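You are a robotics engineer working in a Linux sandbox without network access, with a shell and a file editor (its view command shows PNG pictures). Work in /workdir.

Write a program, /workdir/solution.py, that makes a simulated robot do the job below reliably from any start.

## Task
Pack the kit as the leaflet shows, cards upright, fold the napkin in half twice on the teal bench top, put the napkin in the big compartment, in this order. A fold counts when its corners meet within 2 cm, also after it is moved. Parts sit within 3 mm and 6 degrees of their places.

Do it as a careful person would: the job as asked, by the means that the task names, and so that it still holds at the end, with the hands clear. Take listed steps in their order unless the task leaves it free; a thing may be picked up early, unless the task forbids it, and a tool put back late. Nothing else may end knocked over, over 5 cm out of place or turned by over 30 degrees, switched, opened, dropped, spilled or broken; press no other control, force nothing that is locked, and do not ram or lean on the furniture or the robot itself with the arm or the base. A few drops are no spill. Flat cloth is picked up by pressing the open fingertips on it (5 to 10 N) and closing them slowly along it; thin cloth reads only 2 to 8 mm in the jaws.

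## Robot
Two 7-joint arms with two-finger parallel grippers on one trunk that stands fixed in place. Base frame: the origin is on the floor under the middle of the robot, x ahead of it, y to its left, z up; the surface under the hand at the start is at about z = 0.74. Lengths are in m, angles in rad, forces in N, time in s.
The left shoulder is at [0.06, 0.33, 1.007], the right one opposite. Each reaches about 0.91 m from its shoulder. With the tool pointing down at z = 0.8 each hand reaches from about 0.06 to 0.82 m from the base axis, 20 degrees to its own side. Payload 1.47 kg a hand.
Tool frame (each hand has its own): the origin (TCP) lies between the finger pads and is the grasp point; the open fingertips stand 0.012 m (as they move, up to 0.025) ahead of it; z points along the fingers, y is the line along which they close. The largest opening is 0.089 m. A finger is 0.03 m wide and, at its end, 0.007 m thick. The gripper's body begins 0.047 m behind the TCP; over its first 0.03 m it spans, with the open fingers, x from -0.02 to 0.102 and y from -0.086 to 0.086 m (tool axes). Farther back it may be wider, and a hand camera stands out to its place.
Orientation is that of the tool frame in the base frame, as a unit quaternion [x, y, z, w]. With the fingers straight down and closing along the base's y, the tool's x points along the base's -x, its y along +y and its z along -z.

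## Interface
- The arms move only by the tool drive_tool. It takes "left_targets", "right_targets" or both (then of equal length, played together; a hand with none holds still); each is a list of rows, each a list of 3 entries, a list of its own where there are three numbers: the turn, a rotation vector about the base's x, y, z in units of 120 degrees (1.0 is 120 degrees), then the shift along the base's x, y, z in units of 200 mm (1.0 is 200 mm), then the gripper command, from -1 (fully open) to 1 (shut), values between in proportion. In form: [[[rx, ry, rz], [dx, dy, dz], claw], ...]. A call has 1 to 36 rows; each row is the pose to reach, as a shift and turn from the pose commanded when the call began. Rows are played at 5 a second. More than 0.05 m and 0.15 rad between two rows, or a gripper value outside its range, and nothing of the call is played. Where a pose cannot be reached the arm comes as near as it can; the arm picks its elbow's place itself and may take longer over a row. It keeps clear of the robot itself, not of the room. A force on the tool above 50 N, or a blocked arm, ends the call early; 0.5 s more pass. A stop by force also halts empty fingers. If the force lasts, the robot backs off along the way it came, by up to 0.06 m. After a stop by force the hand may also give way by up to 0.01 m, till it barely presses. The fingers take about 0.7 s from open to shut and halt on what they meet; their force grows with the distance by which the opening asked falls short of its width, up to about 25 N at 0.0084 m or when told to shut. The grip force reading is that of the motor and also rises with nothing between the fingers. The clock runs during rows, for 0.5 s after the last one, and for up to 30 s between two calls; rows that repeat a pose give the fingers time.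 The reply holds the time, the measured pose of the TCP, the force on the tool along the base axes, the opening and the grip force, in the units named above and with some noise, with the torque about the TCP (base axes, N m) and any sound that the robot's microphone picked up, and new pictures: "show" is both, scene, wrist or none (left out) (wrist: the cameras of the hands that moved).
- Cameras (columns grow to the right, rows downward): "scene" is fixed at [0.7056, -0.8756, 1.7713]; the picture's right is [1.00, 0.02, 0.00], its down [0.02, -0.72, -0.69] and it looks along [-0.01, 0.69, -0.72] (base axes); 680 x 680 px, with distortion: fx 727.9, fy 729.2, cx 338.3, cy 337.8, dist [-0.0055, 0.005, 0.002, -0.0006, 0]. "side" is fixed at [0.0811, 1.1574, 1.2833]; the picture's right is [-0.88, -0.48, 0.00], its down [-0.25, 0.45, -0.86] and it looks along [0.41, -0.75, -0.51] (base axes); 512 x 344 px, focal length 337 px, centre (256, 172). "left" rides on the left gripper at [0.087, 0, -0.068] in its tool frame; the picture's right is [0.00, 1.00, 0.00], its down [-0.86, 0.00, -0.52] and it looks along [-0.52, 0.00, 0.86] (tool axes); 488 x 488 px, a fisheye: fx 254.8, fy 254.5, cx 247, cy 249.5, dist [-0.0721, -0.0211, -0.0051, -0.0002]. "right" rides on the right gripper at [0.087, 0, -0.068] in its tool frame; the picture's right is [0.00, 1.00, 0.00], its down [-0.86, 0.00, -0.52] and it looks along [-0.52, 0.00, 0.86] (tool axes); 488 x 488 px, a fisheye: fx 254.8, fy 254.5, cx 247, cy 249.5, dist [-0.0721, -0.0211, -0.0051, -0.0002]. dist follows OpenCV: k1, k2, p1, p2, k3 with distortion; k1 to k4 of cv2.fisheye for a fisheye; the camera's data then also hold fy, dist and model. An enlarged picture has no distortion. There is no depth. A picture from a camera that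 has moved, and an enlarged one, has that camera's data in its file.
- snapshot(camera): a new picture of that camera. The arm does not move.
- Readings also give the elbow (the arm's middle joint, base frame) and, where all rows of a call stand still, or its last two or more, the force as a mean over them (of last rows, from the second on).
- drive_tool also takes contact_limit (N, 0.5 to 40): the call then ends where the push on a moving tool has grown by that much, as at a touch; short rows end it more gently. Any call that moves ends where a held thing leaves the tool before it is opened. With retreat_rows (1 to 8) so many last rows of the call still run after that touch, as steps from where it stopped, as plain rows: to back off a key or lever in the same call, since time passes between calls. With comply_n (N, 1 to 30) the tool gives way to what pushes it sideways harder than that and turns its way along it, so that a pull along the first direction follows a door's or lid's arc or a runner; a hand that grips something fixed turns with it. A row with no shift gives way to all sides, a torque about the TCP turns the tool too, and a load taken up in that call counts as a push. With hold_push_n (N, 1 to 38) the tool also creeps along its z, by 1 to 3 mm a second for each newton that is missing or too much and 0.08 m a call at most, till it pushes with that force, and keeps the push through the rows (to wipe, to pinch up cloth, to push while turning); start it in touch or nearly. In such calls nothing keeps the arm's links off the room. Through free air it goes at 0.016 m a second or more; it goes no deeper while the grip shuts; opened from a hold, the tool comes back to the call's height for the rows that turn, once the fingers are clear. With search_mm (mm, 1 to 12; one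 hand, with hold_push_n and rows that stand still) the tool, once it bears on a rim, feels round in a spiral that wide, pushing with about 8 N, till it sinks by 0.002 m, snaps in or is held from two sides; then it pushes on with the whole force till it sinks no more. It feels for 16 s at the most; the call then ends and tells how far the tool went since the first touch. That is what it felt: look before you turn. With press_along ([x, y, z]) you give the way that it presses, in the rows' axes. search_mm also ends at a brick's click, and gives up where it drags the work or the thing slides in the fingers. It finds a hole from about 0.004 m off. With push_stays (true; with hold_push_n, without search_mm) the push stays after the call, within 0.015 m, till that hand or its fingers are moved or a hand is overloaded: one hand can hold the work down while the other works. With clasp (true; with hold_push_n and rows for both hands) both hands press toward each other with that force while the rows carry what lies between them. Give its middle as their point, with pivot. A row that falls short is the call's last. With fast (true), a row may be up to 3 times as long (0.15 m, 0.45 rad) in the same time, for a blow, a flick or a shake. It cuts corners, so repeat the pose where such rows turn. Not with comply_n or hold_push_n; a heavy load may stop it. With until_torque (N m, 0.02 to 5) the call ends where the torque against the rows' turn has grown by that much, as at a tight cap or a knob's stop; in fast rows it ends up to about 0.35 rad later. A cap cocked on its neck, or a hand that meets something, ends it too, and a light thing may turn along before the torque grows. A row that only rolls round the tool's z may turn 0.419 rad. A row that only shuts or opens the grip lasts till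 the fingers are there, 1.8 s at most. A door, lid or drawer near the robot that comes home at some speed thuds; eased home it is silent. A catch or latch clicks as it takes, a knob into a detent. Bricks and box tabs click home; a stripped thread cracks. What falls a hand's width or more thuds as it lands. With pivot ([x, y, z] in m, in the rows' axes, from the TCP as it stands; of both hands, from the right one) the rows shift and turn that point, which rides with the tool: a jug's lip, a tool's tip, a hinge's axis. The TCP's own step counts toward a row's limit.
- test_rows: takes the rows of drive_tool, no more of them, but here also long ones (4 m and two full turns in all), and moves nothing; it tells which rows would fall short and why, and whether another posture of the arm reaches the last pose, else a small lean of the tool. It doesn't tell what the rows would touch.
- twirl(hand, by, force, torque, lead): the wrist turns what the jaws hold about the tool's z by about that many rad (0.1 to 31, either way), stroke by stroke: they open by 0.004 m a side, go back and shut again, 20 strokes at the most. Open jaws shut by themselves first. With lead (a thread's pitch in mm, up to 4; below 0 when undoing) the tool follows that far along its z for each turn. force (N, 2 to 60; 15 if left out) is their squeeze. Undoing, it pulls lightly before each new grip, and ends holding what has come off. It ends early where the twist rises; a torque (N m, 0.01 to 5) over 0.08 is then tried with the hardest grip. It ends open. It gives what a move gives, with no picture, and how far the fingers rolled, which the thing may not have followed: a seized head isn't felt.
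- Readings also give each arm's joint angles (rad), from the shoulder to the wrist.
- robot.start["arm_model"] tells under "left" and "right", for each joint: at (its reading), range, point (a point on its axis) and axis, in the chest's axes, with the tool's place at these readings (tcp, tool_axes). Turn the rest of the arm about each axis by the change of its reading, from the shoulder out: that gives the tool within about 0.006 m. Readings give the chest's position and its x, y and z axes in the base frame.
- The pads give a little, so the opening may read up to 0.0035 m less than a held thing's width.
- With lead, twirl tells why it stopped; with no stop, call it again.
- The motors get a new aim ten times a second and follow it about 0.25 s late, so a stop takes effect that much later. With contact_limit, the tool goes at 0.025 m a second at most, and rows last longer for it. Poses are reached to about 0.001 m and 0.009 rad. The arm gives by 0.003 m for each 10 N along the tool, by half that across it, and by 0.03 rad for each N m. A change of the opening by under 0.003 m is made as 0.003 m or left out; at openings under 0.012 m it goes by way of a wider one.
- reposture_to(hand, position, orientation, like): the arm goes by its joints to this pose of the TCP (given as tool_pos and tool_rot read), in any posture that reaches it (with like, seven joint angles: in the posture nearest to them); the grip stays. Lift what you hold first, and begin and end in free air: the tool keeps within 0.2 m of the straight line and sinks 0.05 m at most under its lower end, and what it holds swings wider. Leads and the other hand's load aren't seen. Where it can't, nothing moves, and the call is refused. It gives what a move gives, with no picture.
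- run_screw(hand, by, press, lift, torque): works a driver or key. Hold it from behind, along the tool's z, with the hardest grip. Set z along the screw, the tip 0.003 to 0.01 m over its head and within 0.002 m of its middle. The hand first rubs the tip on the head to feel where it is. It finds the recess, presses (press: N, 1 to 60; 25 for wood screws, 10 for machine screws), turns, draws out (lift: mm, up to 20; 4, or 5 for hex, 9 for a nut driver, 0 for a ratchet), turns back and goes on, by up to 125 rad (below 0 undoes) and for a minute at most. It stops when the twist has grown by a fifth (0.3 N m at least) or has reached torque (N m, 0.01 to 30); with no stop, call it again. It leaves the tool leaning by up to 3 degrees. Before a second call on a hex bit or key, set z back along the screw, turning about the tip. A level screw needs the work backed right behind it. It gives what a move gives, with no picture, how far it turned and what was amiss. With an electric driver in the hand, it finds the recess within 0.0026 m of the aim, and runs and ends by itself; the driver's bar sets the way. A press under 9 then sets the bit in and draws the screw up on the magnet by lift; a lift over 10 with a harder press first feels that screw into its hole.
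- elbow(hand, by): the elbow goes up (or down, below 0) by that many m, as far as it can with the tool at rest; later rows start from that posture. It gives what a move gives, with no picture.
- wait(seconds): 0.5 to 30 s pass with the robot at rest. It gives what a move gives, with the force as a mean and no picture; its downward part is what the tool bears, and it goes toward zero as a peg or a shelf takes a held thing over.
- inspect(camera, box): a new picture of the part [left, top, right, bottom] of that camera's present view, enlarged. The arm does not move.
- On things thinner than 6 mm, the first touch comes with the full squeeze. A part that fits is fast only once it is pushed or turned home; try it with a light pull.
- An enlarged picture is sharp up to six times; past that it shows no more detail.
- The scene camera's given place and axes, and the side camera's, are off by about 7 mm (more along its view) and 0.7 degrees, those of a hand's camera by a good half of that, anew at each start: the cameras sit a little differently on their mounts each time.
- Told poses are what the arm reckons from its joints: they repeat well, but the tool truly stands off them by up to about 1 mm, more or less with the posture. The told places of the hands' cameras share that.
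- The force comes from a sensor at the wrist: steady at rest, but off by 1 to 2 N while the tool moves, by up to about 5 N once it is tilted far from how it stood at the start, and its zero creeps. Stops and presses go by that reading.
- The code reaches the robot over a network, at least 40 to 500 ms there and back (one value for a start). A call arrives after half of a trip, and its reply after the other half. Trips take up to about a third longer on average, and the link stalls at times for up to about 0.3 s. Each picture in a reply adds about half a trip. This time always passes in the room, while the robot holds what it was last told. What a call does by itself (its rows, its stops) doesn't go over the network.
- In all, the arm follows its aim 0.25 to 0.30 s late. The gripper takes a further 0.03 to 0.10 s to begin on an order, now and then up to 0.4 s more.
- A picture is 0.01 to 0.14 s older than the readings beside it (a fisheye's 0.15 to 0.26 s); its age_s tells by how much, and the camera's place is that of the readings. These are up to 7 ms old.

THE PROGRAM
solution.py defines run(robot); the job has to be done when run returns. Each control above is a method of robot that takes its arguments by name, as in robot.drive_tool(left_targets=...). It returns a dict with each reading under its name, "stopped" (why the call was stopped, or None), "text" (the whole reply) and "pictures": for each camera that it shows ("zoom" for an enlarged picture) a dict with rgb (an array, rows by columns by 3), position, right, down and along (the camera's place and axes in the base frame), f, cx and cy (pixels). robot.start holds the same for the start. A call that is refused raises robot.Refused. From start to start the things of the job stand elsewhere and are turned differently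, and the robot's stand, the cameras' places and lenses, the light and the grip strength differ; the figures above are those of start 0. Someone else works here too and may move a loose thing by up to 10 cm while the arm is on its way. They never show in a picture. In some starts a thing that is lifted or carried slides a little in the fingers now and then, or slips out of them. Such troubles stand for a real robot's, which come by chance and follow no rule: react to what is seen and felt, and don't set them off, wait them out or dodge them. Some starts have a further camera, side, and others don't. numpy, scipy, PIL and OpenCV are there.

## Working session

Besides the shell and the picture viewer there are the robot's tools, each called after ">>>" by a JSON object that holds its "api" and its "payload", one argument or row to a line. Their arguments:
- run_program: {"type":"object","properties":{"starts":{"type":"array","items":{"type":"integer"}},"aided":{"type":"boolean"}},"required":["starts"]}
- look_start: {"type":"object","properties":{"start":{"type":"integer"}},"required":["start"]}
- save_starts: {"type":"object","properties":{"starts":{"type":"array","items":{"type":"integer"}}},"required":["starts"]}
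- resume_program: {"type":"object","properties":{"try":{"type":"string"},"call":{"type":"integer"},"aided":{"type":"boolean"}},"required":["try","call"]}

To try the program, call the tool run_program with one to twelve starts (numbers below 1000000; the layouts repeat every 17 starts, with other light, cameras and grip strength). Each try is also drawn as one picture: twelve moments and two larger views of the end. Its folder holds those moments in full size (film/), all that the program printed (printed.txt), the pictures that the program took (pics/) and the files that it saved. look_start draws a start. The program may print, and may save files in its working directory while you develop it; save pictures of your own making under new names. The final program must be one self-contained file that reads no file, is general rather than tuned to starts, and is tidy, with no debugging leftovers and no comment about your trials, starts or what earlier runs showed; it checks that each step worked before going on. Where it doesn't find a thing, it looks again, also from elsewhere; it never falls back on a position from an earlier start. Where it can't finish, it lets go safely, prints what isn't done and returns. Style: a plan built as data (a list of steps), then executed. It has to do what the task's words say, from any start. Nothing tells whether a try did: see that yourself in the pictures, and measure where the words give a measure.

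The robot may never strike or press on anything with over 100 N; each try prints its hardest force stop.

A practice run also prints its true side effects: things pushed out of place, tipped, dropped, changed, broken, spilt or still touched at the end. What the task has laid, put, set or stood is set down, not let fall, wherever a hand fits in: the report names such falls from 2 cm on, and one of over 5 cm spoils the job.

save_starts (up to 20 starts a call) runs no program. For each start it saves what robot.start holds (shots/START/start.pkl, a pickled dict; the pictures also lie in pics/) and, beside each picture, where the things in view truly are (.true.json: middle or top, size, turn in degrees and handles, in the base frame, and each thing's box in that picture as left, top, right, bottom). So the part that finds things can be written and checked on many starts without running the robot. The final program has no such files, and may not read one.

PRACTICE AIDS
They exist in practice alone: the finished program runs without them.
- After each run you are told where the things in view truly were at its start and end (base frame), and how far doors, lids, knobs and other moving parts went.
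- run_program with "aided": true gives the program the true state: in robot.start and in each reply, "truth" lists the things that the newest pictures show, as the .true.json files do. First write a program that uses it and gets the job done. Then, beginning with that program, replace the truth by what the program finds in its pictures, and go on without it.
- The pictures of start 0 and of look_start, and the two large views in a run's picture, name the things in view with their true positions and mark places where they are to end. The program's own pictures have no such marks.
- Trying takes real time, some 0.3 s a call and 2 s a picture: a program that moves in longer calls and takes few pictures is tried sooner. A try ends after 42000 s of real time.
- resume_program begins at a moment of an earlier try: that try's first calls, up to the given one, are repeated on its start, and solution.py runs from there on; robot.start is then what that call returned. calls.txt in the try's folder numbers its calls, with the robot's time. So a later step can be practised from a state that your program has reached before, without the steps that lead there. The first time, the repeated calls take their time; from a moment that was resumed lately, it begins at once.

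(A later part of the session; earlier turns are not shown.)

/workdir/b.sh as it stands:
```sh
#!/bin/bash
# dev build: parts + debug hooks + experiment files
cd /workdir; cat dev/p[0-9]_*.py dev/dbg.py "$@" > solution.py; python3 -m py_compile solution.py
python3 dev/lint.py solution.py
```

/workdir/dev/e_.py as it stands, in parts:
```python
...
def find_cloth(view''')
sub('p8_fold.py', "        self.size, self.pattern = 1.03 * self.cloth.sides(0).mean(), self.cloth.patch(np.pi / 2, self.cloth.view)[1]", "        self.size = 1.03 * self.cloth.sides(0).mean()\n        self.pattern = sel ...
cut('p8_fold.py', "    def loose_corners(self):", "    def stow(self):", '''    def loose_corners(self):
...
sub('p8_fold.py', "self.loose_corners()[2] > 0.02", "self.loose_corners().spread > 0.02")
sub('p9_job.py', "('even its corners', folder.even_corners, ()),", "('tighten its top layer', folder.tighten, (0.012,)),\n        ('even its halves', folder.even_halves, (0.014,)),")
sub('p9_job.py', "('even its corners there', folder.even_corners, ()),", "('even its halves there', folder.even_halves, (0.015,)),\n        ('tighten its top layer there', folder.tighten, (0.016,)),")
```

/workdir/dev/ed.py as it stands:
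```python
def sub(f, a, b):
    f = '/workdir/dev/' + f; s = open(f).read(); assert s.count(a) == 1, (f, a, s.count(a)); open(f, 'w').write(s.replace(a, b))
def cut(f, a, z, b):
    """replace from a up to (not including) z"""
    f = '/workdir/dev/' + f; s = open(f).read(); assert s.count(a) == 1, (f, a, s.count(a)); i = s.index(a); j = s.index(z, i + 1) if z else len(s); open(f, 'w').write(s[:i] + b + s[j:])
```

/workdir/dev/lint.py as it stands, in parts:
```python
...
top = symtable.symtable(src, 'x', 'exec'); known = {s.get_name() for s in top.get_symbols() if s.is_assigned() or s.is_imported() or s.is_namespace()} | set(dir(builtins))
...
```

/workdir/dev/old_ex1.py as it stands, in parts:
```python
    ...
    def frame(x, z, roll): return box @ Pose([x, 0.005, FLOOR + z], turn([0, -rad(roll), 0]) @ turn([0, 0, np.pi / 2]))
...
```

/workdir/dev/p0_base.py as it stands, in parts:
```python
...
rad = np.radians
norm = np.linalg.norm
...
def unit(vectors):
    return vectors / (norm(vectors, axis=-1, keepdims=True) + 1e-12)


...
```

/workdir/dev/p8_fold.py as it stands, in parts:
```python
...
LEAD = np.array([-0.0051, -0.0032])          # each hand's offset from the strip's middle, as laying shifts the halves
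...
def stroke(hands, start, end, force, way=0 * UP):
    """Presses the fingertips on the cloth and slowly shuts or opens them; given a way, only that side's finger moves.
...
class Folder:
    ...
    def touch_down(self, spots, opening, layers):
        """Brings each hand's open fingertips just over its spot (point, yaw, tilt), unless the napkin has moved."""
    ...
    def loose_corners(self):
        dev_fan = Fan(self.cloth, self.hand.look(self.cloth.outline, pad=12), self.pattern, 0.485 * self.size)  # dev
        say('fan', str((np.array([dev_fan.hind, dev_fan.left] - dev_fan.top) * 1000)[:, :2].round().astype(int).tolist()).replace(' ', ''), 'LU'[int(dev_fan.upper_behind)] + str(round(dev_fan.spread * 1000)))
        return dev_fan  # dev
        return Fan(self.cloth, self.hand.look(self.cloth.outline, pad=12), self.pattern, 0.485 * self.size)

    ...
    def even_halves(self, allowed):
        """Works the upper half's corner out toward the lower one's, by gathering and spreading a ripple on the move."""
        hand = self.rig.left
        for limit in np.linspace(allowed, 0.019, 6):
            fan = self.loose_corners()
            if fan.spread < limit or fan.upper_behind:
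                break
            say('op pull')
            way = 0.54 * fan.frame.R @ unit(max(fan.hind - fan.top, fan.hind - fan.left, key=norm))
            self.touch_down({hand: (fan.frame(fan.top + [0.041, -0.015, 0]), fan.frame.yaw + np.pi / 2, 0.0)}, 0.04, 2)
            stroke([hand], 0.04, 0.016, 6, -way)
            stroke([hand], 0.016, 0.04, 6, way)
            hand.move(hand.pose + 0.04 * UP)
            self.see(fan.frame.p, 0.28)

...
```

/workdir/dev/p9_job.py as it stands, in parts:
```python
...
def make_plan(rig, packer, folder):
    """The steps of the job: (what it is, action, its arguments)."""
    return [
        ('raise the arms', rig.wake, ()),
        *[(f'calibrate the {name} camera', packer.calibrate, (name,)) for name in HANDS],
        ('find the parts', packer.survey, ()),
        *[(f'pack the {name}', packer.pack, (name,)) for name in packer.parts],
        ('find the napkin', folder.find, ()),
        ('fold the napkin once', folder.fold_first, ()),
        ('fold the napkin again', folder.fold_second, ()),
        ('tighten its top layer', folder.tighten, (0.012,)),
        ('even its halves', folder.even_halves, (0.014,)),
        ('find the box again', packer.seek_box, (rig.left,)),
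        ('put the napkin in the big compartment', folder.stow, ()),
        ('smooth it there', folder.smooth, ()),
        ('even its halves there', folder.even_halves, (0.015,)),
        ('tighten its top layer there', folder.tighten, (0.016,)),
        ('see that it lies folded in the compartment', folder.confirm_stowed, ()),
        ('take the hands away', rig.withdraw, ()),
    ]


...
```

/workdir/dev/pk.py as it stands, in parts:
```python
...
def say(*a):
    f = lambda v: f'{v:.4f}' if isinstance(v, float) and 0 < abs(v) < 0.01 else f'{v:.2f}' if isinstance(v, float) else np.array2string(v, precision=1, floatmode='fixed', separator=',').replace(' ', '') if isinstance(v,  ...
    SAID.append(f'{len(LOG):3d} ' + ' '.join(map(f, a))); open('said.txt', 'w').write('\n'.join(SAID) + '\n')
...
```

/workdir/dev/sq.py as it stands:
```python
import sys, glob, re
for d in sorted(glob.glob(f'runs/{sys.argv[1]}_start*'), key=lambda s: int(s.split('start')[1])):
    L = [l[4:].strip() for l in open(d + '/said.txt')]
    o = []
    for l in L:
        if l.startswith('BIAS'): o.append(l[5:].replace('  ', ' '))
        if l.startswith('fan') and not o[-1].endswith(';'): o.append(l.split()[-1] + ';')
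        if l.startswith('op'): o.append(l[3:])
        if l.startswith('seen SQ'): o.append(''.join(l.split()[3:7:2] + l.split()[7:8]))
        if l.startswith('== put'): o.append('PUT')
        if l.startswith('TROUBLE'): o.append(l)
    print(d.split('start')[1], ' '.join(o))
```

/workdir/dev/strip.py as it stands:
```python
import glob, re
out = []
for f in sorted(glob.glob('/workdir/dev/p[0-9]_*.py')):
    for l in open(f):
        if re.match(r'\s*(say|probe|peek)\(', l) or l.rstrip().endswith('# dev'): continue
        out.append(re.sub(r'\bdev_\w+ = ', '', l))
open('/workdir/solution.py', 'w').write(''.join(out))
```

```bash
cd /workdir/dev; python3 - <<'E'
from ed import *
f='p8_fold.py'
cut(f,'''        for limit in np.linspace(allowed, 0.019, 6):''','''            stroke([hand], 0.04, 0.016, 6, -way)''','''        for limit in np.linspace(allowed, 0.019, 5):
            fan = self.loose_corners()
            corner, inset, tilt, bare = fan.top, 0.015, 0.0, fan.left[1] - fan.top[1]
            if bare > 0.007 and norm(fan.left - fan.hind) > norm(fan.top - fan.hind) and not self.level:
                corner, inset, tilt = fan.left, bare - 0.016, rad(6)      # the second layer lags: work on its margin
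            if fan.spread < limit or fan.upper_behind or corner[0] - fan.hind[0] < 0.007:
                break
            say('op pull2' if tilt else 'op pull')
            way = 0.54 * fan.frame.R @ unit((fan.hind - corner) * [1, 0.5, 0])
            self.touch_down({hand: (fan.frame(corner + [0.041, -inset, 0]), fan.frame.yaw + np.pi / 2, tilt)}, 0.04, 2)
''')
f='p9_job.py'
sub(f,'''        ('tighten its top layer', folder.tighten, (0.012,)),
        ('even its halves', folder.even_halves, (0.014,)),
''','''        ('even its halves', folder.even_halves, (0.014,)),
        ('tighten its top layer', folder.tighten, (0.012,)),
''')
E
cat > ex6.py <<'E'

_run = run
def run(robot):
    global SKIP
    if abs(np.array(robot.start['pictures']['scene']['position']) - [0.21, 0.92, 2.16]).max() < 0.011:
        SKIP = ("find the napkin", "fold", "tighten", "even", "put", "find the box again", "smooth", "see that")
    else: LEAD[0] -= 0.0045
    _run(robot)
E
grep -n "stopped" dbg.py pk.py | cut -c1-220 | head; cd ..; ./b.sh dev/pk.py dev/full.py dev/nap_only.py dev/fast.py dev/ex6.py
```

```text
pk.py:24:    s = reply.get('stopped')
```

>>> {"api": "run_program", "payload": {
  "starts": [175,172,163,165,168,161,164,166],
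  "aided": true
}}

```text
start 175: the program ran to its end; ended at 795 s after 444 calls; force stops 0; side effects: none; picture: runs/124_start175/film.png
truly, at the start (base frame, m): gift box middle [0.574, -0.039, 0.758], turned -84.0 degrees; dill seed jar middle [0.405, -0.261, 0.773], turned 38.0 degrees; mustard seed jar middle [0.468, -0.295, 0.773], turned 16.0 degrees; chilli flake jar middle [0.883, -0.318, 0.773], turned -31.0 degrees; peppercorn jar middle [0.678, -0.428, 0.773], turned 133.0 degrees; garlic bulb middle [0.609, -0.289, 0.766], turned -140.0 degrees; salt pot middle [0.714, -0.364, 0.769], turned -67.0 degrees; vinegar bottle middle [0.514, -0.371, 0.793], turned 132.0 degrees; wooden tamper middle [0.534, -0.297, 0.785], turned -97.0 degrees; box divider middle [0.569, -0.213, 0.767], turned 2.0 degrees; gift card middle [0.739, -0.208, 0.773], turned 2.0 degrees; kit price ticket middle [0.818, -0.291, 0.769], turned -69.0 degrees; napkin middle [0.607, 0.343, 0.742], its own corners [[0.428, 0.467, 0.741], [0.483, 0.167, 0.741], [0.787, 0.216, 0.741], [0.729, 0.525, 0.741]], 92% lying open; teal bench top top [0.613, 0.09, 0.74], turned -90.0 degrees; big compartment top [0.518, -0.044, 0.746], turned -84.0 degrees; divider rack middle [0.624, -0.212, 0.748], turned 2.0 degrees
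truly, at the end (base frame, m): gift box middle [0.574, -0.038, 0.758], turned -84.0 degrees; dill seed jar middle [0.654, 0.05, 0.779], turned 75.0 degrees; mustard seed jar middle [0.66, -0.002, 0.779], turned 32.0 degrees; chilli flake jar middle [0.666, -0.055, 0.779], turned 35.0 degrees; peppercorn jar middle [0.671, -0.109, 0.779], turned 160.0 degrees; garlic bulb middle [0.71, 0.055, 0.772], turned -155.0 degrees; salt pot middle [0.716, 0.003, 0.775], turned -54.0 degrees; vinegar bottle middle [0.721, -0.05, 0.799], turned 168.0 degrees; wooden tamper middle [0.725, -0.102, 0.791], turned -52.0 degrees; box divider middle [0.629, -0.032, 0.769], turned 96.0 degrees; gift card middle [0.399, -0.019, 0.773], turned 96.0 degrees; kit price ticket middle [0.407, -0.112, 0.769], turned -84.0 degrees; napkin middle [0.607, 0.343, 0.742], its own corners [[0.428, 0.467, 0.741], [0.483, 0.167, 0.741], [0.787, 0.216, 0.741], [0.729, 0.525, 0.741]], 92% lying open; teal bench top top [0.613, 0.09, 0.74], turned -90.0 degrees; big compartment top [0.519, -0.044, 0.746], turned -84.0 degrees; cup tread middle [0.488, -0.81, 0.746], turned -90.0 degrees

start 172: the program ran to its end; ended at 406 s after 258 calls; force stops 0; side effects: none; picture: runs/124_start172/film.png
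truly, at the start (base frame, m): gift box middle [0.568, 0.052, 0.758], turned -92.0 degrees; dill seed jar middle [0.302, -0.126, 0.773], turned 165.0 degrees; mustard seed jar middle [0.623, -0.242, 0.773], turned 55.0 degrees; chilli flake jar middle [0.612, -0.331, 0.773], turned 174.0 degrees; peppercorn jar middle [0.555, -0.254, 0.773], turned 91.0 degrees; garlic bulb middle [0.38, -0.127, 0.766], turned 72.0 degrees; salt pot middle [0.54, -0.164, 0.769], turned -179.0 degrees; vinegar bottle middle [0.884, -0.172, 0.793], turned -49.0 degrees; wooden tamper middle [0.701, -0.195, 0.785], turned 160.0 degrees; box divider middle [0.595, -0.109, 0.767], turned -1.0 degrees; gift card middle [0.765, -0.112, 0.773], turned -1.0 degrees; kit price ticket middle [0.794, -0.246, 0.769], turned -89.0 degrees; napkin middle [0.586, 0.447, 0.742], its own corners [[0.391, 0.543, 0.741], [0.49, 0.254, 0.741], [0.783, 0.348, 0.741], [0.68, 0.645, 0.741]], 93% lying open; teal bench top top [0.613, 0.19, 0.74], turned -90.0 degrees; big compartment top [0.512, 0.054, 0.746], turned -92.0 degrees; cup tread middle [0.488, -0.71, 0.746], turned -90.0 degrees
truly, at the end (base frame, m): gift box middle [0.568, 0.052, 0.758], turned -92.0 degrees; dill seed jar middle [0.302, -0.126, 0.773], turned 165.0 degrees; mustard seed jar middle [0.623, -0.242, 0.773], turned 55.0 degrees; chilli flake jar middle [0.612, -0.331, 0.773], turned 174.0 degrees; peppercorn jar middle [0.555, -0.254, 0.773], turned 91.0 degrees; garlic bulb middle [0.38, -0.127, 0.766], turned 72.0 degrees; salt pot middle [0.54, -0.164, 0.769], turned -179.0 degrees; vinegar bottle middle [0.884, -0.172, 0.793], turned -49.0 degrees; wooden tamper middle [0.701, -0.195, 0.785], turned 160.0 degrees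; box divider middle [0.595, -0.109, 0.767], turned -1.0 degrees; gift card middle [0.765, -0.112, 0.773], turned -1.0 degrees; kit price ticket middle [0.794, -0.246, 0.769], turned -89.0 degrees; napkin middle [0.506, 0.056, 0.75], its own corners [[0.427, 0.127, 0.747], [0.434, 0.133, 0.749], [0.436, 0.133, 0.748], [0.427, 0.125, 0.747]], 24% lying open; teal bench top top [0.613, 0.19, 0.74], turned -90.0 degrees; big compartment top [0.512, 0.054, 0.746], turned -92.0 degrees; cup tread middle [0.488, -0.71, 0.746], turned -90.0 degrees

start 163: the program ran to its end; ended at 447 s after 260 calls; force stops 0; side effects: none; picture: runs/124_start163/film.png
truly, at the start (base frame, m): gift box middle [0.581, -0.028, 0.758], turned -92.0 degrees; dill seed jar middle [0.396, -0.299, 0.773], turned -117.0 degrees; mustard seed jar middle [0.856, -0.261, 0.773], turned -14.0 degrees; chilli flake jar middle [0.62, -0.314, 0.773], turned -172.0 degrees; peppercorn jar middle [0.504, -0.462, 0.773], turned 13.0 degrees; garlic bulb middle [0.366, -0.386, 0.766], turned 112.0 degrees; salt pot middle [0.938, -0.289, 0.769], turned 136.0 degrees; vinegar bottle middle [0.519, -0.307, 0.793], turned 26.0 degrees; wooden tamper middle [0.593, -0.395, 0.785], turned 179.0 degrees; box divider middle [0.584, -0.208, 0.767], turned 2.0 degrees; gift card middle [0.754, -0.201, 0.773], turned 2.0 degrees; kit price ticket middle [0.703, -0.38, 0.769], turned -73.0 degrees; napkin middle [0.604, 0.291, 0.742], its own corners [[0.468, 0.461, 0.741], [0.435, 0.157, 0.741], [0.739, 0.117, 0.741], [0.774, 0.43, 0.741]], 92% lying open; teal bench top top [0.613, 0.09, 0.74], turned -90.0 degrees; big compartment top [0.526, -0.025, 0.746], turned -92.0 degrees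; divider rack middle [0.639, -0.206, 0.748], turned 2.0 degrees
truly, at the end (base frame, m): gift box middle [0.581, -0.028, 0.758], turned -92.0 degrees; dill seed jar middle [0.396, -0.299, 0.773], turned -117.0 degrees; mustard seed jar middle [0.856, -0.261, 0.773], turned -14.0 degrees; chilli flake jar middle [0.62, -0.314, 0.773], turned -172.0 degrees; peppercorn jar middle [0.504, -0.462, 0.773], turned 13.0 degrees; garlic bulb middle [0.366, -0.386, 0.766], turned 112.0 degrees; salt pot middle [0.938, -0.289, 0.769], turned 136.0 degrees; vinegar bottle middle [0.519, -0.307, 0.793], turned 26.0 degrees; wooden tamper middle [0.593, -0.395, 0.785], turned 179.0 degrees; box divider middle [0.584, -0.208, 0.767], turned 2.0 degrees; gift card middle [0.754, -0.201, 0.773], turned 2.0 degrees; kit price ticket middle [0.703, -0.38, 0.769], turned -73.0 degrees; napkin middle [0.518, -0.019, 0.75], its own corners [[0.459, 0.067, 0.747], [0.462, 0.06, 0.75], [0.457, 0.07, 0.749], [0.458, 0.063, 0.748]], 23% lying open; teal bench top top [0.613, 0.09, 0.74], turned -90.0 degrees; big compartment top [0.526, -0.025, 0.746], turned -92.0 degrees; cup tread middle [0.488, -0.81, 0.746], turned -90.0 degrees

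start 165: the program ran to its end; ended at 551 s after 342 calls; force stops 0; side effects: none; picture: runs/124_start165/film.png
truly, at the start (base frame, m): gift box middle [0.631, -0.054, 0.758], turned -89.0 degrees; dill seed jar middle [0.807, -0.435, 0.773], turned -137.0 degrees; mustard seed jar middle [0.908, -0.223, 0.773], turned 74.0 degrees; chilli flake jar middle [0.334, -0.267, 0.773], turned 25.0 degrees; peppercorn jar middle [0.466, -0.315, 0.773], turned -101.0 degrees; garlic bulb middle [0.705, -0.31, 0.766], turned 104.0 degrees; salt pot middle [0.536, -0.286, 0.769], turned 152.0 degrees; vinegar bottle middle [0.376, -0.092, 0.793], turned -84.0 degrees; wooden tamper middle [0.669, -0.374, 0.785], turned 114.0 degrees; box divider middle [0.573, -0.215, 0.767], turned 0.0 degrees; gift card middle [0.743, -0.214, 0.773], turned 0.0 degrees; kit price ticket middle [0.845, -0.301, 0.769], turned -64.0 degrees; napkin middle [0.639, 0.336, 0.742], its own corners [[0.456, 0.455, 0.741], [0.521, 0.155, 0.741], [0.823, 0.214, 0.741], [0.756, 0.522, 0.741]], 92% lying open; teal bench top top [0.613, 0.09, 0.74], turned -90.0 degrees; big compartment top [0.575, -0.054, 0.746], turned -89.0 degrees; cup tread middle [0.488, -0.81, 0.746], turned -90.0 degrees
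truly, at the end (base frame, m): gift box middle [0.631, -0.054, 0.758], turned -89.0 degrees; dill seed jar middle [0.807, -0.435, 0.773], turned -137.0 degrees; mustard seed jar middle [0.908, -0.223, 0.773], turned 74.0 degrees; chilli flake jar middle [0.334, -0.267, 0.773], turned 25.0 degrees; peppercorn jar middle [0.466, -0.315, 0.773], turned -101.0 degrees; garlic bulb middle [0.705, -0.31, 0.766], turned 104.0 degrees; salt pot middle [0.536, -0.286, 0.769], turned 152.0 degrees; vinegar bottle middle [0.376, -0.092, 0.793], turned -84.0 degrees; wooden tamper middle [0.669, -0.374, 0.785], turned 114.0 degrees; box divider middle [0.573, -0.215, 0.767], turned 0.0 degrees; gift card middle [0.743, -0.214, 0.773], turned 0.0 degrees; kit price ticket middle [0.845, -0.301, 0.769], turned -64.0 degrees; napkin middle [0.566, -0.049, 0.751], its own corners [[0.494, 0.02, 0.747], [0.488, 0.021, 0.749], [0.49, 0.026, 0.747], [0.483, 0.008, 0.747]], 24% lying open; teal bench top top [0.613, 0.09, 0.74], turned -90.0 degrees; big compartment top [0.575, -0.054, 0.746], turned -89.0 degrees; cup tread middle [0.488, -0.81, 0.746], turned -90.0 degrees
TROUBLE see that it lies folded in the compartment the corners of the napkin do not meet

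start 168: the program ran to its end; ended at 454 s after 273 calls; force stops 0; side effects: none; picture: runs/124_start168/film.png
truly, at the start (base frame, m): gift box middle [0.616, -0.059, 0.758], turned -90.0 degrees; dill seed jar middle [0.904, -0.138, 0.773], turned -79.0 degrees; mustard seed jar middle [0.374, -0.208, 0.773], turned -154.0 degrees; chilli flake jar middle [0.464, -0.326, 0.773], turned -51.0 degrees; peppercorn jar middle [0.669, -0.356, 0.773], turned 107.0 degrees; garlic bulb middle [0.55, -0.31, 0.766], turned -27.0 degrees; salt pot middle [0.635, -0.285, 0.769], turned 35.0 degrees; vinegar bottle middle [0.533, -0.427, 0.793], turned -173.0 degrees; wooden tamper middle [0.32, -0.292, 0.785], turned 84.0 degrees; box divider middle [0.544, -0.213, 0.767], turned -1.0 degrees; gift card middle [0.714, -0.215, 0.773], turned -1.0 degrees; kit price ticket middle [0.731, -0.381, 0.769], turned -96.0 degrees; napkin middle [0.559, 0.305, 0.742], its own corners [[0.377, 0.425, 0.741], [0.44, 0.125, 0.741], [0.742, 0.182, 0.741], [0.677, 0.49, 0.741]], 93% lying open; teal bench top top [0.613, 0.09, 0.74], turned -90.0 degrees; big compartment top [0.56, -0.058, 0.746], turned -90.0 degrees; divider rack middle [0.599, -0.213, 0.748], turned -1.0 degrees
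truly, at the end (base frame, m): gift box middle [0.616, -0.059, 0.758], turned -90.0 degrees; dill seed jar middle [0.904, -0.138, 0.773], turned -79.0 degrees; mustard seed jar middle [0.374, -0.208, 0.773], turned -154.0 degrees; chilli flake jar middle [0.464, -0.326, 0.773], turned -51.0 degrees; peppercorn jar middle [0.669, -0.356, 0.773], turned 107.0 degrees; garlic bulb middle [0.55, -0.31, 0.766], turned -27.0 degrees; salt pot middle [0.635, -0.285, 0.769], turned 35.0 degrees; vinegar bottle middle [0.533, -0.427, 0.793], turned -173.0 degrees; wooden tamper middle [0.32, -0.292, 0.785], turned 84.0 degrees; box divider middle [0.544, -0.213, 0.767], turned -1.0 degrees; gift card middle [0.714, -0.215, 0.773], turned -1.0 degrees; kit price ticket middle [0.731, -0.381, 0.769], turned -96.0 degrees; napkin middle [0.555, -0.055, 0.749], its own corners [[0.467, 0.005, 0.747], [0.474, 0.012, 0.749], [0.471, 0.01, 0.749], [0.466, 0.001, 0.747]], 25% lying open; teal bench top top [0.613, 0.09, 0.74], turned -90.0 degrees; big compartment top [0.56, -0.058, 0.746], turned -90.0 degrees; cup tread middle [0.488, -0.81, 0.746], turned -90.0 degrees

start 161: the program ran to its end; ended at 460 s after 262 calls; force stops 0; side effects: none; picture: runs/124_start161/film.png
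truly, at the start (base frame, m): gift box middle [0.64, -0.07, 0.758], turned -89.0 degrees; dill seed jar middle [0.586, -0.343, 0.773], turned -137.0 degrees; mustard seed jar middle [0.695, -0.336, 0.773], turned -77.0 degrees; chilli flake jar middle [0.517, -0.428, 0.773], turned 149.0 degrees; peppercorn jar middle [0.58, -0.509, 0.773], turned 19.0 degrees; garlic bulb middle [0.849, -0.426, 0.766], turned -35.0 degrees; salt pot middle [0.871, -0.324, 0.769], turned -84.0 degrees; vinegar bottle middle [0.4, -0.348, 0.793], turned -82.0 degrees; wooden tamper middle [0.448, -0.475, 0.785], turned 58.0 degrees; box divider middle [0.522, -0.263, 0.767], turned -5.0 degrees; gift card middle [0.691, -0.277, 0.773], turned -5.0 degrees; kit price ticket middle [0.741, -0.407, 0.769], turned -68.0 degrees; napkin middle [0.591, 0.266, 0.742], its own corners [[0.431, 0.414, 0.741], [0.444, 0.108, 0.741], [0.751, 0.115, 0.741], [0.738, 0.429, 0.741]], 93% lying open; teal bench top top [0.613, 0.04, 0.74], turned -90.0 degrees; big compartment top [0.584, -0.071, 0.746], turned -89.0 degrees; divider rack middle [0.577, -0.268, 0.748], turned -5.0 degrees
truly, at the end (base frame, m): gift box middle [0.64, -0.07, 0.758], turned -89.0 degrees; dill seed jar middle [0.586, -0.343, 0.773], turned -137.0 degrees; mustard seed jar middle [0.695, -0.336, 0.773], turned -77.0 degrees; chilli flake jar middle [0.517, -0.428, 0.773], turned 149.0 degrees; peppercorn jar middle [0.58, -0.509, 0.773], turned 19.0 degrees; garlic bulb middle [0.849, -0.426, 0.766], turned -35.0 degrees; salt pot middle [0.871, -0.324, 0.769], turned -84.0 degrees; vinegar bottle middle [0.4, -0.348, 0.793], turned -82.0 degrees; wooden tamper middle [0.448, -0.475, 0.785], turned 58.0 degrees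; box divider middle [0.522, -0.263, 0.767], turned -5.0 degrees; gift card middle [0.691, -0.277, 0.773], turned -5.0 degrees; kit price ticket middle [0.741, -0.407, 0.769], turned -68.0 degrees; napkin middle [0.575, -0.065, 0.751], its own corners [[0.504, 0.011, 0.747], [0.507, 0.011, 0.75], [0.517, 0.018, 0.749], [0.503, 0.01, 0.747]], 24% lying open; teal bench top top [0.613, 0.04, 0.74], turned -90.0 degrees; big compartment top [0.584, -0.071, 0.746], turned -89.0 degrees; cup tread middle [0.488, -0.86, 0.746], turned -90.0 degrees

start 164: the program ran to its end; ended at 397 s after 242 calls; force stops 0; side effects: none; picture: runs/124_start164/film.png
truly, at the start (base frame, m): gift box middle [0.576, -0.142, 0.758], turned -85.0 degrees; dill seed jar middle [0.677, -0.525, 0.773], turned -157.0 degrees; mustard seed jar middle [0.644, -0.418, 0.773], turned -173.0 degrees; chilli flake jar middle [0.866, -0.337, 0.773], turned 50.0 degrees; peppercorn jar middle [0.528, -0.514, 0.773], turned -112.0 degrees; garlic bulb middle [0.704, -0.415, 0.766], turned -147.0 degrees; salt pot middle [0.507, -0.441, 0.769], turned 86.0 degrees; vinegar bottle middle [0.365, -0.49, 0.793], turned 17.0 degrees; wooden tamper middle [0.354, -0.382, 0.785], turned -50.0 degrees; box divider middle [0.55, -0.344, 0.767], turned -1.0 degrees; gift card middle [0.72, -0.345, 0.773], turned -1.0 degrees; kit price ticket middle [0.855, -0.428, 0.769], turned -71.0 degrees; napkin middle [0.594, 0.24, 0.742], its own corners [[0.439, 0.393, 0.741], [0.442, 0.087, 0.741], [0.749, 0.084, 0.741], [0.745, 0.399, 0.741]], 92% lying open; teal bench top top [0.613, -0.01, 0.74], turned -90.0 degrees; big compartment top [0.52, -0.147, 0.746], turned -85.0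 degrees; divider rack middle [0.605, -0.345, 0.748], turned -1.0 degrees
truly, at the end (base frame, m): gift box middle [0.576, -0.142, 0.758], turned -85.0 degrees; dill seed jar middle [0.677, -0.525, 0.773], turned -157.0 degrees; mustard seed jar middle [0.644, -0.418, 0.773], turned -173.0 degrees; chilli flake jar middle [0.866, -0.337, 0.773], turned 50.0 degrees; peppercorn jar middle [0.528, -0.514, 0.773], turned -112.0 degrees; garlic bulb middle [0.704, -0.415, 0.766], turned -147.0 degrees; salt pot middle [0.507, -0.441, 0.769], turned 86.0 degrees; vinegar bottle middle [0.365, -0.49, 0.793], turned 17.0 degrees; wooden tamper middle [0.354, -0.382, 0.785], turned -50.0 degrees; box divider middle [0.55, -0.344, 0.767], turned -1.0 degrees; gift card middle [0.72, -0.345, 0.773], turned -1.0 degrees; kit price ticket middle [0.855, -0.428, 0.769], turned -71.0 degrees; napkin middle [0.513, -0.143, 0.753], its own corners [[0.43, -0.085, 0.747], [0.435, -0.076, 0.749], [0.439, -0.075, 0.748], [0.429, -0.088, 0.747]], 21% lying open; teal bench top top [0.613, -0.01, 0.74], turned -90.0 degrees; big compartment top [0.52, -0.147, 0.746], turned -85.0 degrees; cup tread middle [0.488, -0.91, 0.746], turned -90.0 degrees

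start 166: the program ran to its end; ended at 552 s after 349 calls; force stops 0; side effects: none; picture: runs/124_start166/film.png
truly, at the start (base frame, m): gift box middle [0.539, -0.045, 0.758], turned -94.0 degrees; dill seed jar middle [0.846, -0.418, 0.773], turned -64.0 degrees; mustard seed jar middle [0.859, -0.278, 0.773], turned 66.0 degrees; chilli flake jar middle [0.42, -0.447, 0.773], turned 81.0 degrees; peppercorn jar middle [0.653, -0.426, 0.773], turned 119.0 degrees; garlic bulb middle [0.432, -0.336, 0.766], turned 50.0 degrees; salt pot middle [0.341, -0.279, 0.769], turned -44.0 degrees; vinegar bottle middle [0.591, -0.415, 0.793], turned -179.0 degrees; wooden tamper middle [0.747, -0.411, 0.785], turned 158.0 degrees; box divider middle [0.546, -0.238, 0.767], turned 6.0 degrees; gift card middle [0.715, -0.22, 0.773], turned 6.0 degrees; kit price ticket middle [0.669, -0.351, 0.769], turned -52.0 degrees; napkin middle [0.547, 0.282, 0.742], its own corners [[0.361, 0.395, 0.741], [0.434, 0.098, 0.741], [0.734, 0.166, 0.741], [0.658, 0.471, 0.741]], 92% lying open; teal bench top top [0.613, 0.09, 0.74], turned -90.0 degrees; big compartment top [0.483, -0.041, 0.746], turned -94.0 degrees; divider rack middle [0.6, -0.232, 0.748], turned 6.0 degrees
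truly, at the end (base frame, m): gift box middle [0.539, -0.045, 0.758], turned -94.0 degrees; dill seed jar middle [0.846, -0.418, 0.773], turned -64.0 degrees; mustard seed jar middle [0.859, -0.278, 0.773], turned 66.0 degrees; chilli flake jar middle [0.42, -0.447, 0.773], turned 81.0 degrees; peppercorn jar middle [0.653, -0.426, 0.773], turned 119.0 degrees; garlic bulb middle [0.432, -0.336, 0.766], turned 50.0 degrees; salt pot middle [0.341, -0.279, 0.769], turned -44.0 degrees; vinegar bottle middle [0.591, -0.415, 0.793], turned -179.0 degrees; wooden tamper middle [0.747, -0.411, 0.785], turned 158.0 degrees; box divider middle [0.546, -0.238, 0.767], turned 6.0 degrees; gift card middle [0.715, -0.22, 0.773], turned 6.0 degrees; kit price ticket middle [0.669, -0.351, 0.769], turned -52.0 degrees; napkin middle [0.471, -0.038, 0.751], its own corners [[0.413, 0.042, 0.747], [0.399, 0.039, 0.748], [0.417, 0.051, 0.747], [0.398, 0.037, 0.747]], 24% lying open; teal bench top top [0.613, 0.09, 0.74], turned -90.0 degrees; big compartment top [0.483, -0.041, 0.746], turned -94.0 degrees; cup tread middle [0.488, -0.81, 0.746], turned -90.0 degrees
TROUBLE see that it lies folded in the compartment the corners of the napkin do not meet
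```

```bash
cd /workdir; python3 dev/sq.py 124; sed -n 20,33p dev/pk.py | cut -c1-220
```

```text
161 [7,23,23][-2,-13,-10]27 L28; pull [-2,14,14][0,-10,-8]19 L20; pull [-8,8,8][4,-7,-5]19 L17; pull [-12,5,4][5,-5,-3]19 L15; PUT [-10,4,3][7,-1,0]16 U16;
163 [15,24,20][-4,-14,-10]28 L31; pull [14,14,10][-4,-11,-7]18 U19; pinch [11,12,8][6,-2,2]12 U12; PUT [7,4,4][9,2,6]11 U11;
164 [7,19,18][-3,-15,-12]24 L25; pull [-2,10,8][1,-10,-7]16 L17; pull [-5,2,0][2,-7,-4]11 U9; PUT [-4,8,7][0,-11,-8]16 U14;
165 [15,31,28][-6,-19,-17]36 L37; pull [11,24,16][-5,-19,-13]31 L33; pull [5,17,9][-2,-17,-10]24 L27; pull [0,13,4][-1,-15,-8]20 L23; pull [0,11,0][0,-12,-6]16 L20; pull [0,11,-1][0,-12,-6]16 L18; pinch [0,9,-2][9,-4,2]16 L18; PUT [-2,6,-6][5,-12,-2]19 L21; TROUBLE the corners of the napkin do not meet
166 [17,33,32][-4,-17,-14]37 L38; pull [14,28,21][-5,-17,-12]33 L36; pull [14,28,20][-4,-15,-11]32 L33; pull [13,28,20][-4,-16,-11]32 L34; pull [13,28,20][-5,-17,-11]32 L34; pull [14,27,20][-5,-17,-12]32 L34; pinch [12,26,18][5,-9,-3]27 L29; pinch [-7,7,0][19,5,11]20 L21; PUT [-10,7,-7][14,-3,4]24 L24; pull [-17,1,-14][14,-2,4]24 U25; TROUBLE the corners of the napkin do not meet
168 [10,23,21][-4,-9,-6]24 L26; pull [6,13,12][-3,-6,-4]15 L17; pull [4,4,4][-2,-4,-2]6 L10; PUT [7,18,17][-3,-12,-9]21 L24; pull [3,10,8][-2,-10,-6]14 L15;
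172 [14,28,26][-8,-18,-14]33 L34; pull [4,14,11][-5,-12,-9]18 L20; pull [0,5,3][-1,-8,-4]9 L13; PUT [-2,7,7][0,-8,-6]12 L11;
175 
_note = Rig.note
def note(self, reply):
    import sys
    f = max(norm(reply.get(h + '_contact_force', [0])) for h in HANDS)
    s = reply.get('stopped')
    if f > 22 or s and 'touch' not in s[:60] and 'contact' not in s[:80]:
        fr, names = sys._getframe(1), []
        while fr and len(names) < 6: names.append(fr.f_code.co_name); fr = fr.f_back
        say('  STOP', round(f), str(s)[:110], '<'.join(names))
    return _note(self, reply)
Rig.note = note
def describe(s):
    j = s.hand.arm.posture(s.tool); R = s.tool.R
    return f'{s.hand.name[0]} w{s.width*1000:.0f}+{(s.opening-s.width)*1000:.0f} sw{np.degrees(s.hand.arm.swing(s.tool)):.0f} t{np.degrees(np.arcsin(R[2,0])):.0f} r{np.degrees(np.arcsin(R[2,1])):.0f} j' + ','.join(map(st
```

```bash
cd /workdir && ls && ls bak | tail -8 && ls runs | tail -12 && grep STOP runs/124_start175/said.txt | head -20; wc -l bak/final_122.py solution.py; cat f.sh
```

```text
__pycache__
b.sh
bak
dev
f.sh
pics
r.sh
runs
shots
solution.py
start0
tools_montage.py
p6_pack.py
p7_096.py
p7_napkin.py
p8_096.py
p8_fold.py
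p9_job.py
pre_seek
pre_wrap
123_start173
123_start174
123_start175
123_start176
124_start161
124_start163
124_start164
124_start165
124_start166
124_start168
124_start172
124_start175
 21   STOP 1 stopped in row 5 (right hand): the force on the tool changed by as much as was asked; the commanded pose now l play<play<move<move<sink<lower
 21   STOP 1 stopped in row 7 (right hand): the force on the tool changed by as much as was asked; the commanded pose now l play<play<move<feel_seated<confirm<attempt
 30   STOP 1 stopped in row 7 (right hand): the force on the tool changed by as much as was asked; the commanded pose now l play<play<move<move<sink<lower
 35   STOP 1 stopped in row 7 (right hand): the force on the tool changed by as much as was asked; the commanded pose now l play<play<move<move<sink<lower
 39   STOP 1 stopped in row 8 (right hand): the force on the tool changed by as much as was asked; the commanded pose now l play<play<move<move<sink<set_down
 43   STOP 2 stopped in row 6 (right hand): the force on the tool changed by as much as was asked; the commanded pose now l play<play<move<move<sink<lower
 50   STOP 1 stopped in row 7 (left hand): the force on the tool changed by as much as was asked; the commanded pose now li play<play<move<move<sink<lower
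 55   STOP 1 stopped in row 7 (left hand): the force on the tool changed by as much as was asked; the commanded pose now li play<play<move<move<sink<lower
 60   STOP 1 stopped in row 7 (right hand): the force on the tool changed by as much as was asked; the commanded pose now l play<play<move<move<sink<lower
 65   STOP 1 stopped in row 6 (right hand): the force on the tool changed by as much as was asked; the commanded pose now l play<play<move<move<sink<lower
 69   STOP 1 stopped in row 3 (right hand): the force on the tool changed by as much as was asked; the commanded pose now l play<play<move<move<sink<lower
 69   STOP 1 stopped in row 6 (right hand): the force on the tool changed by as much as was asked; the commanded pose now l play<play<move<move<sink<tamp
 70   STOP 1 stopped in row 5 (right hand): the force on the tool changed by as much as was asked; the commanded pose now l play<play<move<move<sink<lower
 70   STOP 2 stopped in row 7 (right hand): the force on the tool changed by as much as was asked; the commanded pose now l play<play<move<feel_seated<confirm<attempt
 74   STOP 1 stopped in row 5 (right hand): the force on the tool changed by as much as was asked; the commanded pose now l play<play<move<move<sink<lower
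 75   STOP 1 stopped in row 7 (right hand): the force on the tool changed by as much as was asked; the commanded pose now l play<play<move<feel_seated<confirm<attempt
  2211 bak/final_122.py
  2385 solution.py
  4596 total
#!/bin/bash
# final build
cd /workdir; python3 dev/strip.py; python3 -m py_compile solution.py; python3 dev/lint.py solution.py all
```

```bash
cd /workdir && diff -r bak/d121 dev 2>/dev/null | grep -v '^Only' | head -200
```

```text
diff -r bak/d121/p8_fold.py dev/p8_fold.py
289c289
<         for limit in np.linspace(allowed, 0.019, 6):
---
>         for limit in np.linspace(allowed, 0.019, 5):
291c291,294
<             if fan.spread < limit or fan.upper_behind:
---
>             corner, inset, tilt, bare = fan.top, 0.015, 0.0, fan.left[1] - fan.top[1]
>             if bare > 0.007 and norm(fan.left - fan.hind) > norm(fan.top - fan.hind) and not self.level:
>                 corner, inset, tilt = fan.left, bare - 0.016, rad(6)      # the second layer lags: work on its margin
>             if fan.spread < limit or fan.upper_behind or corner[0] - fan.hind[0] < 0.007:
293,295c296,298
<             say('op pull')
<             way = 0.54 * fan.frame.R @ unit(max(fan.hind - fan.top, fan.hind - fan.left, key=norm))
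<             self.touch_down({hand: (fan.frame(fan.top + [0.041, -0.015, 0]), fan.frame.yaw + np.pi / 2, 0.0)}, 0.04, 2)
---
>             say('op pull2' if tilt else 'op pull')
>             way = 0.54 * fan.frame.R @ unit((fan.hind - corner) * [1, 0.5, 0])
>             self.touch_down({hand: (fan.frame(corner + [0.041, -inset, 0]), fan.frame.yaw + np.pi / 2, tilt)}, 0.04, 2)
diff -r bak/d121/p9_job.py dev/p9_job.py
15d14
<         ('tighten its top layer', folder.tighten, (0.012,)),
16a16
>         ('tighten its top layer', folder.tighten, (0.012,)),
```

```bash
cd /workdir && cp solution.py bak/dev_124.py && cp bak/final_122.py solution.py && python3 dev/lint.py solution.py all; grep -n -i -E "truth|open\(|pickle|debug|start [0-9]|trial|earlier run|say\(|peek" solution.py | head; grep STOP runs/124_start175/said.txt | awk '$3>12' | cut -c1-220 | head; ls runs/123_start175; sed -n '255,310p' runs/123_start175/calls.txt | cut -c1-150; cat runs/123_start175/printed.txt | head
```

```text
unused: []
long lines: []
calls.txt
film
film.png
pics
printed.txt
solution.py
255 453.0 s drive_tool
256 455.9 s drive_tool
257 458.1 s drive_tool
258 460.4 s drive_tool
259 463.2 s drive_tool
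260 463.6 s inspect
261 465.6 s drive_tool
262 468.9 s drive_tool
263 470.6 s drive_tool
264 470.9 s inspect
265 472.6 s drive_tool
266 474.1 s drive_tool
267 476.4 s drive_tool
268 478.9 s drive_tool
269 480.1 s drive_tool
270 480.5 s inspect
271 481.1 s inspect
272 484.6 s drive_tool
273 485.8 s drive_tool
274 487.2 s drive_tool
275 488.4 s drive_tool
276 490.7 s drive_tool
277 492.2 s drive_tool
278 494.1 s drive_tool
279 494.4 s inspect
280 500.2 s drive_tool
281 501.5 s drive_tool
282 503.7 s drive_tool
283 505.8 s drive_tool
284 507.9 s drive_tool
285 508.3 s inspect
286 510.4 s drive_tool
287 513.7 s drive_tool
288 515.2 s drive_tool
289 515.5 s inspect
290 517.2 s drive_tool
291 518.7 s drive_tool
292 520.8 s drive_tool
293 522.9 s drive_tool
294 524.2 s drive_tool
295 524.5 s inspect
296 525.1 s inspect
297 528.7 s drive_tool
298 531.2 s drive_tool
299 532.7 s drive_tool
300 534.7 s drive_tool
301 535.0 s inspect
302 538.2 s drive_tool
303 540.1 s drive_tool
304 541.4 s drive_tool
305 543.7 s reposture_to
306 545.3 s drive_tool
307 547.2 s drive_tool
308 549.0 s drive_tool
309 551.1 s drive_tool
310 552.2 s drive_tool
The kit is packed, and the napkin lies folded in the big compartment.
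```

```bash
cd /workdir && sed -n 1,40p solution.py && tail -75 solution.py
```

```text
"""Packs the pickling kit as its leaflet shows, folds the napkin twice and lays it in the big compartment.

Everything is found with the hand cameras, which are first calibrated on the box. make_plan lists the steps.
"""
from functools import cached_property, lru_cache
from itertools import product

import cv2
import numpy as np
from scipy.spatial import cKDTree
from scipy.spatial.transform import Rotation

HANDS = ('left', 'right')
BENCH = 0.74
MM = 0.001
UP = np.array([0.0, 0.0, 1.0])
EYE = np.array([0.087, 0.0, -0.068])      # the hand camera in the tool frame
GAZE = np.array([-0.516, 0.0, 0.857])     # its line of sight
OPEN = 0.0887
CRUISE = BENCH + 0.2                      # the TCP's least height on its way
rad = np.radians
norm = np.linalg.norm


class Trouble(Exception):
    """A step that cannot be finished."""


class Slipped(Trouble):
    """What was held has left the fingers."""


class Moved(Trouble):
    """A thing is no longer where it was seen."""


# ---------------------------------------------------------------- geometry

def turn(vector):
    return cv2.Rodrigues(np.array(vector, float))[0]
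        landing = [box @ Pose([x, 0, FLOOR + z], turn([0, rad(lean), 0]) @ turn([0, 0, np.pi / 2]))
                   for x, z, lean in LANDING]
        grips = {hand: frame.inv() @ hand.pose for hand in rig.hands}
        carry_cloth(rig, grips, frame, [frame.at_height(landing[0].p[2]), *landing], 0.018)
        open_toward(rig, -box.R[:, 0], 0.018)
        stroke(rig.hands, 0.018, 0.085, 3, -box.R[:, 0])
        self.level = FLOOR

    def smooth(self):
        """Draws the napkin out flat in the box by its hems."""
        rig, box, back = self.rig, self.packer.box, -self.packer.box.R[:, 0]
        poses = {hand: hand.pose + (0.05 * back + (0.006 + fingertip(0) - fingertip(0.085)) * UP) for hand in rig.hands}
        rig.move({hand: [hand.pose + 0.045 * UP, pose + 0.03 * UP] for hand, pose in poses.items()}, pace=0.02)
        rig.grip(rig.hands, 0.0135)
        rig.move({hand: [pose] for hand, pose in poses.items()}, pace=0.02)
        paths = {hand: [pose] * 6 + between(pose, [pose + 0.038 * back], 0.008) for hand, pose in poses.items()}
        rig.play(paths, {}, hold_push_n=3, press_along=[0, 0, -1])
        rig.move({hand: [hand.arm.eased(hand.pose + 0.1 * UP)] for hand in rig.hands})
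        self.see(box(BAY), 0.28)

    def confirm_stowed(self):
        box = self.packer.box
        reach = abs(box.inv()(self.cloth.outline) - BAY)[:, :2].max()
        if reach > 0.115 or self.cloth.sides(box.yaw).min() < 0.3 * self.size:
            raise Trouble('the napkin does not lie flat in the big compartment')
        if self.loose_corners().spread > 0.02:
            raise Trouble('the corners of the napkin do not meet')


# ---------------------------------------------------------------- the job

def make_plan(rig, packer, folder):
    """The steps of the job: (what it is, action, its arguments)."""
    return [
        ('raise the arms', rig.wake, ()),
        *[(f'calibrate the {name} camera', packer.calibrate, (name,)) for name in HANDS],
        ('find the parts', packer.survey, ()),
        *[(f'pack the {name}', packer.pack, (name,)) for name in packer.parts],
        ('find the napkin', folder.find, ()),
        ('fold the napkin once', folder.fold_first, ()),
        ('fold the napkin again', folder.fold_second, ()),
        ('tighten its top layer', folder.tighten, (0.012,)),
        ('even its halves', folder.even_halves, (0.014,)),
        ('find the box again', packer.seek_box, (rig.left,)),
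        ('put the napkin in the big compartment', folder.stow, ()),
        ('smooth it there', folder.smooth, ()),
        ('even its halves there', folder.even_halves, (0.015,)),
        ('tighten its top layer there', folder.tighten, (0.016,)),
        ('see that it lies folded in the compartment', folder.confirm_stowed, ()),
        ('take the hands away', rig.withdraw, ()),
    ]


def carry_out(action, arguments):
    """Does one step, and begins it anew if what it needs has been moved."""
    for _ in range(3):
        try:
            return action(*arguments)
        except Moved:
            continue
    return action(*arguments)


def run(robot):
    rig = Rig(robot)
    packer = Packer(rig)
    plan = make_plan(rig, packer, Folder(rig, packer))
    for number, (_, action, arguments) in enumerate(plan):
        try:
            carry_out(action, arguments)
        except (Trouble, robot.Refused) as trouble:
            print(f'Stopped: {trouble}. Not done: ' + '; '.join(name for name, _, _ in plan[number:-1]) + '.')
            rig.withdraw()
            return
    print('The kit is packed, and the napkin lies folded in the big compartment.')
```

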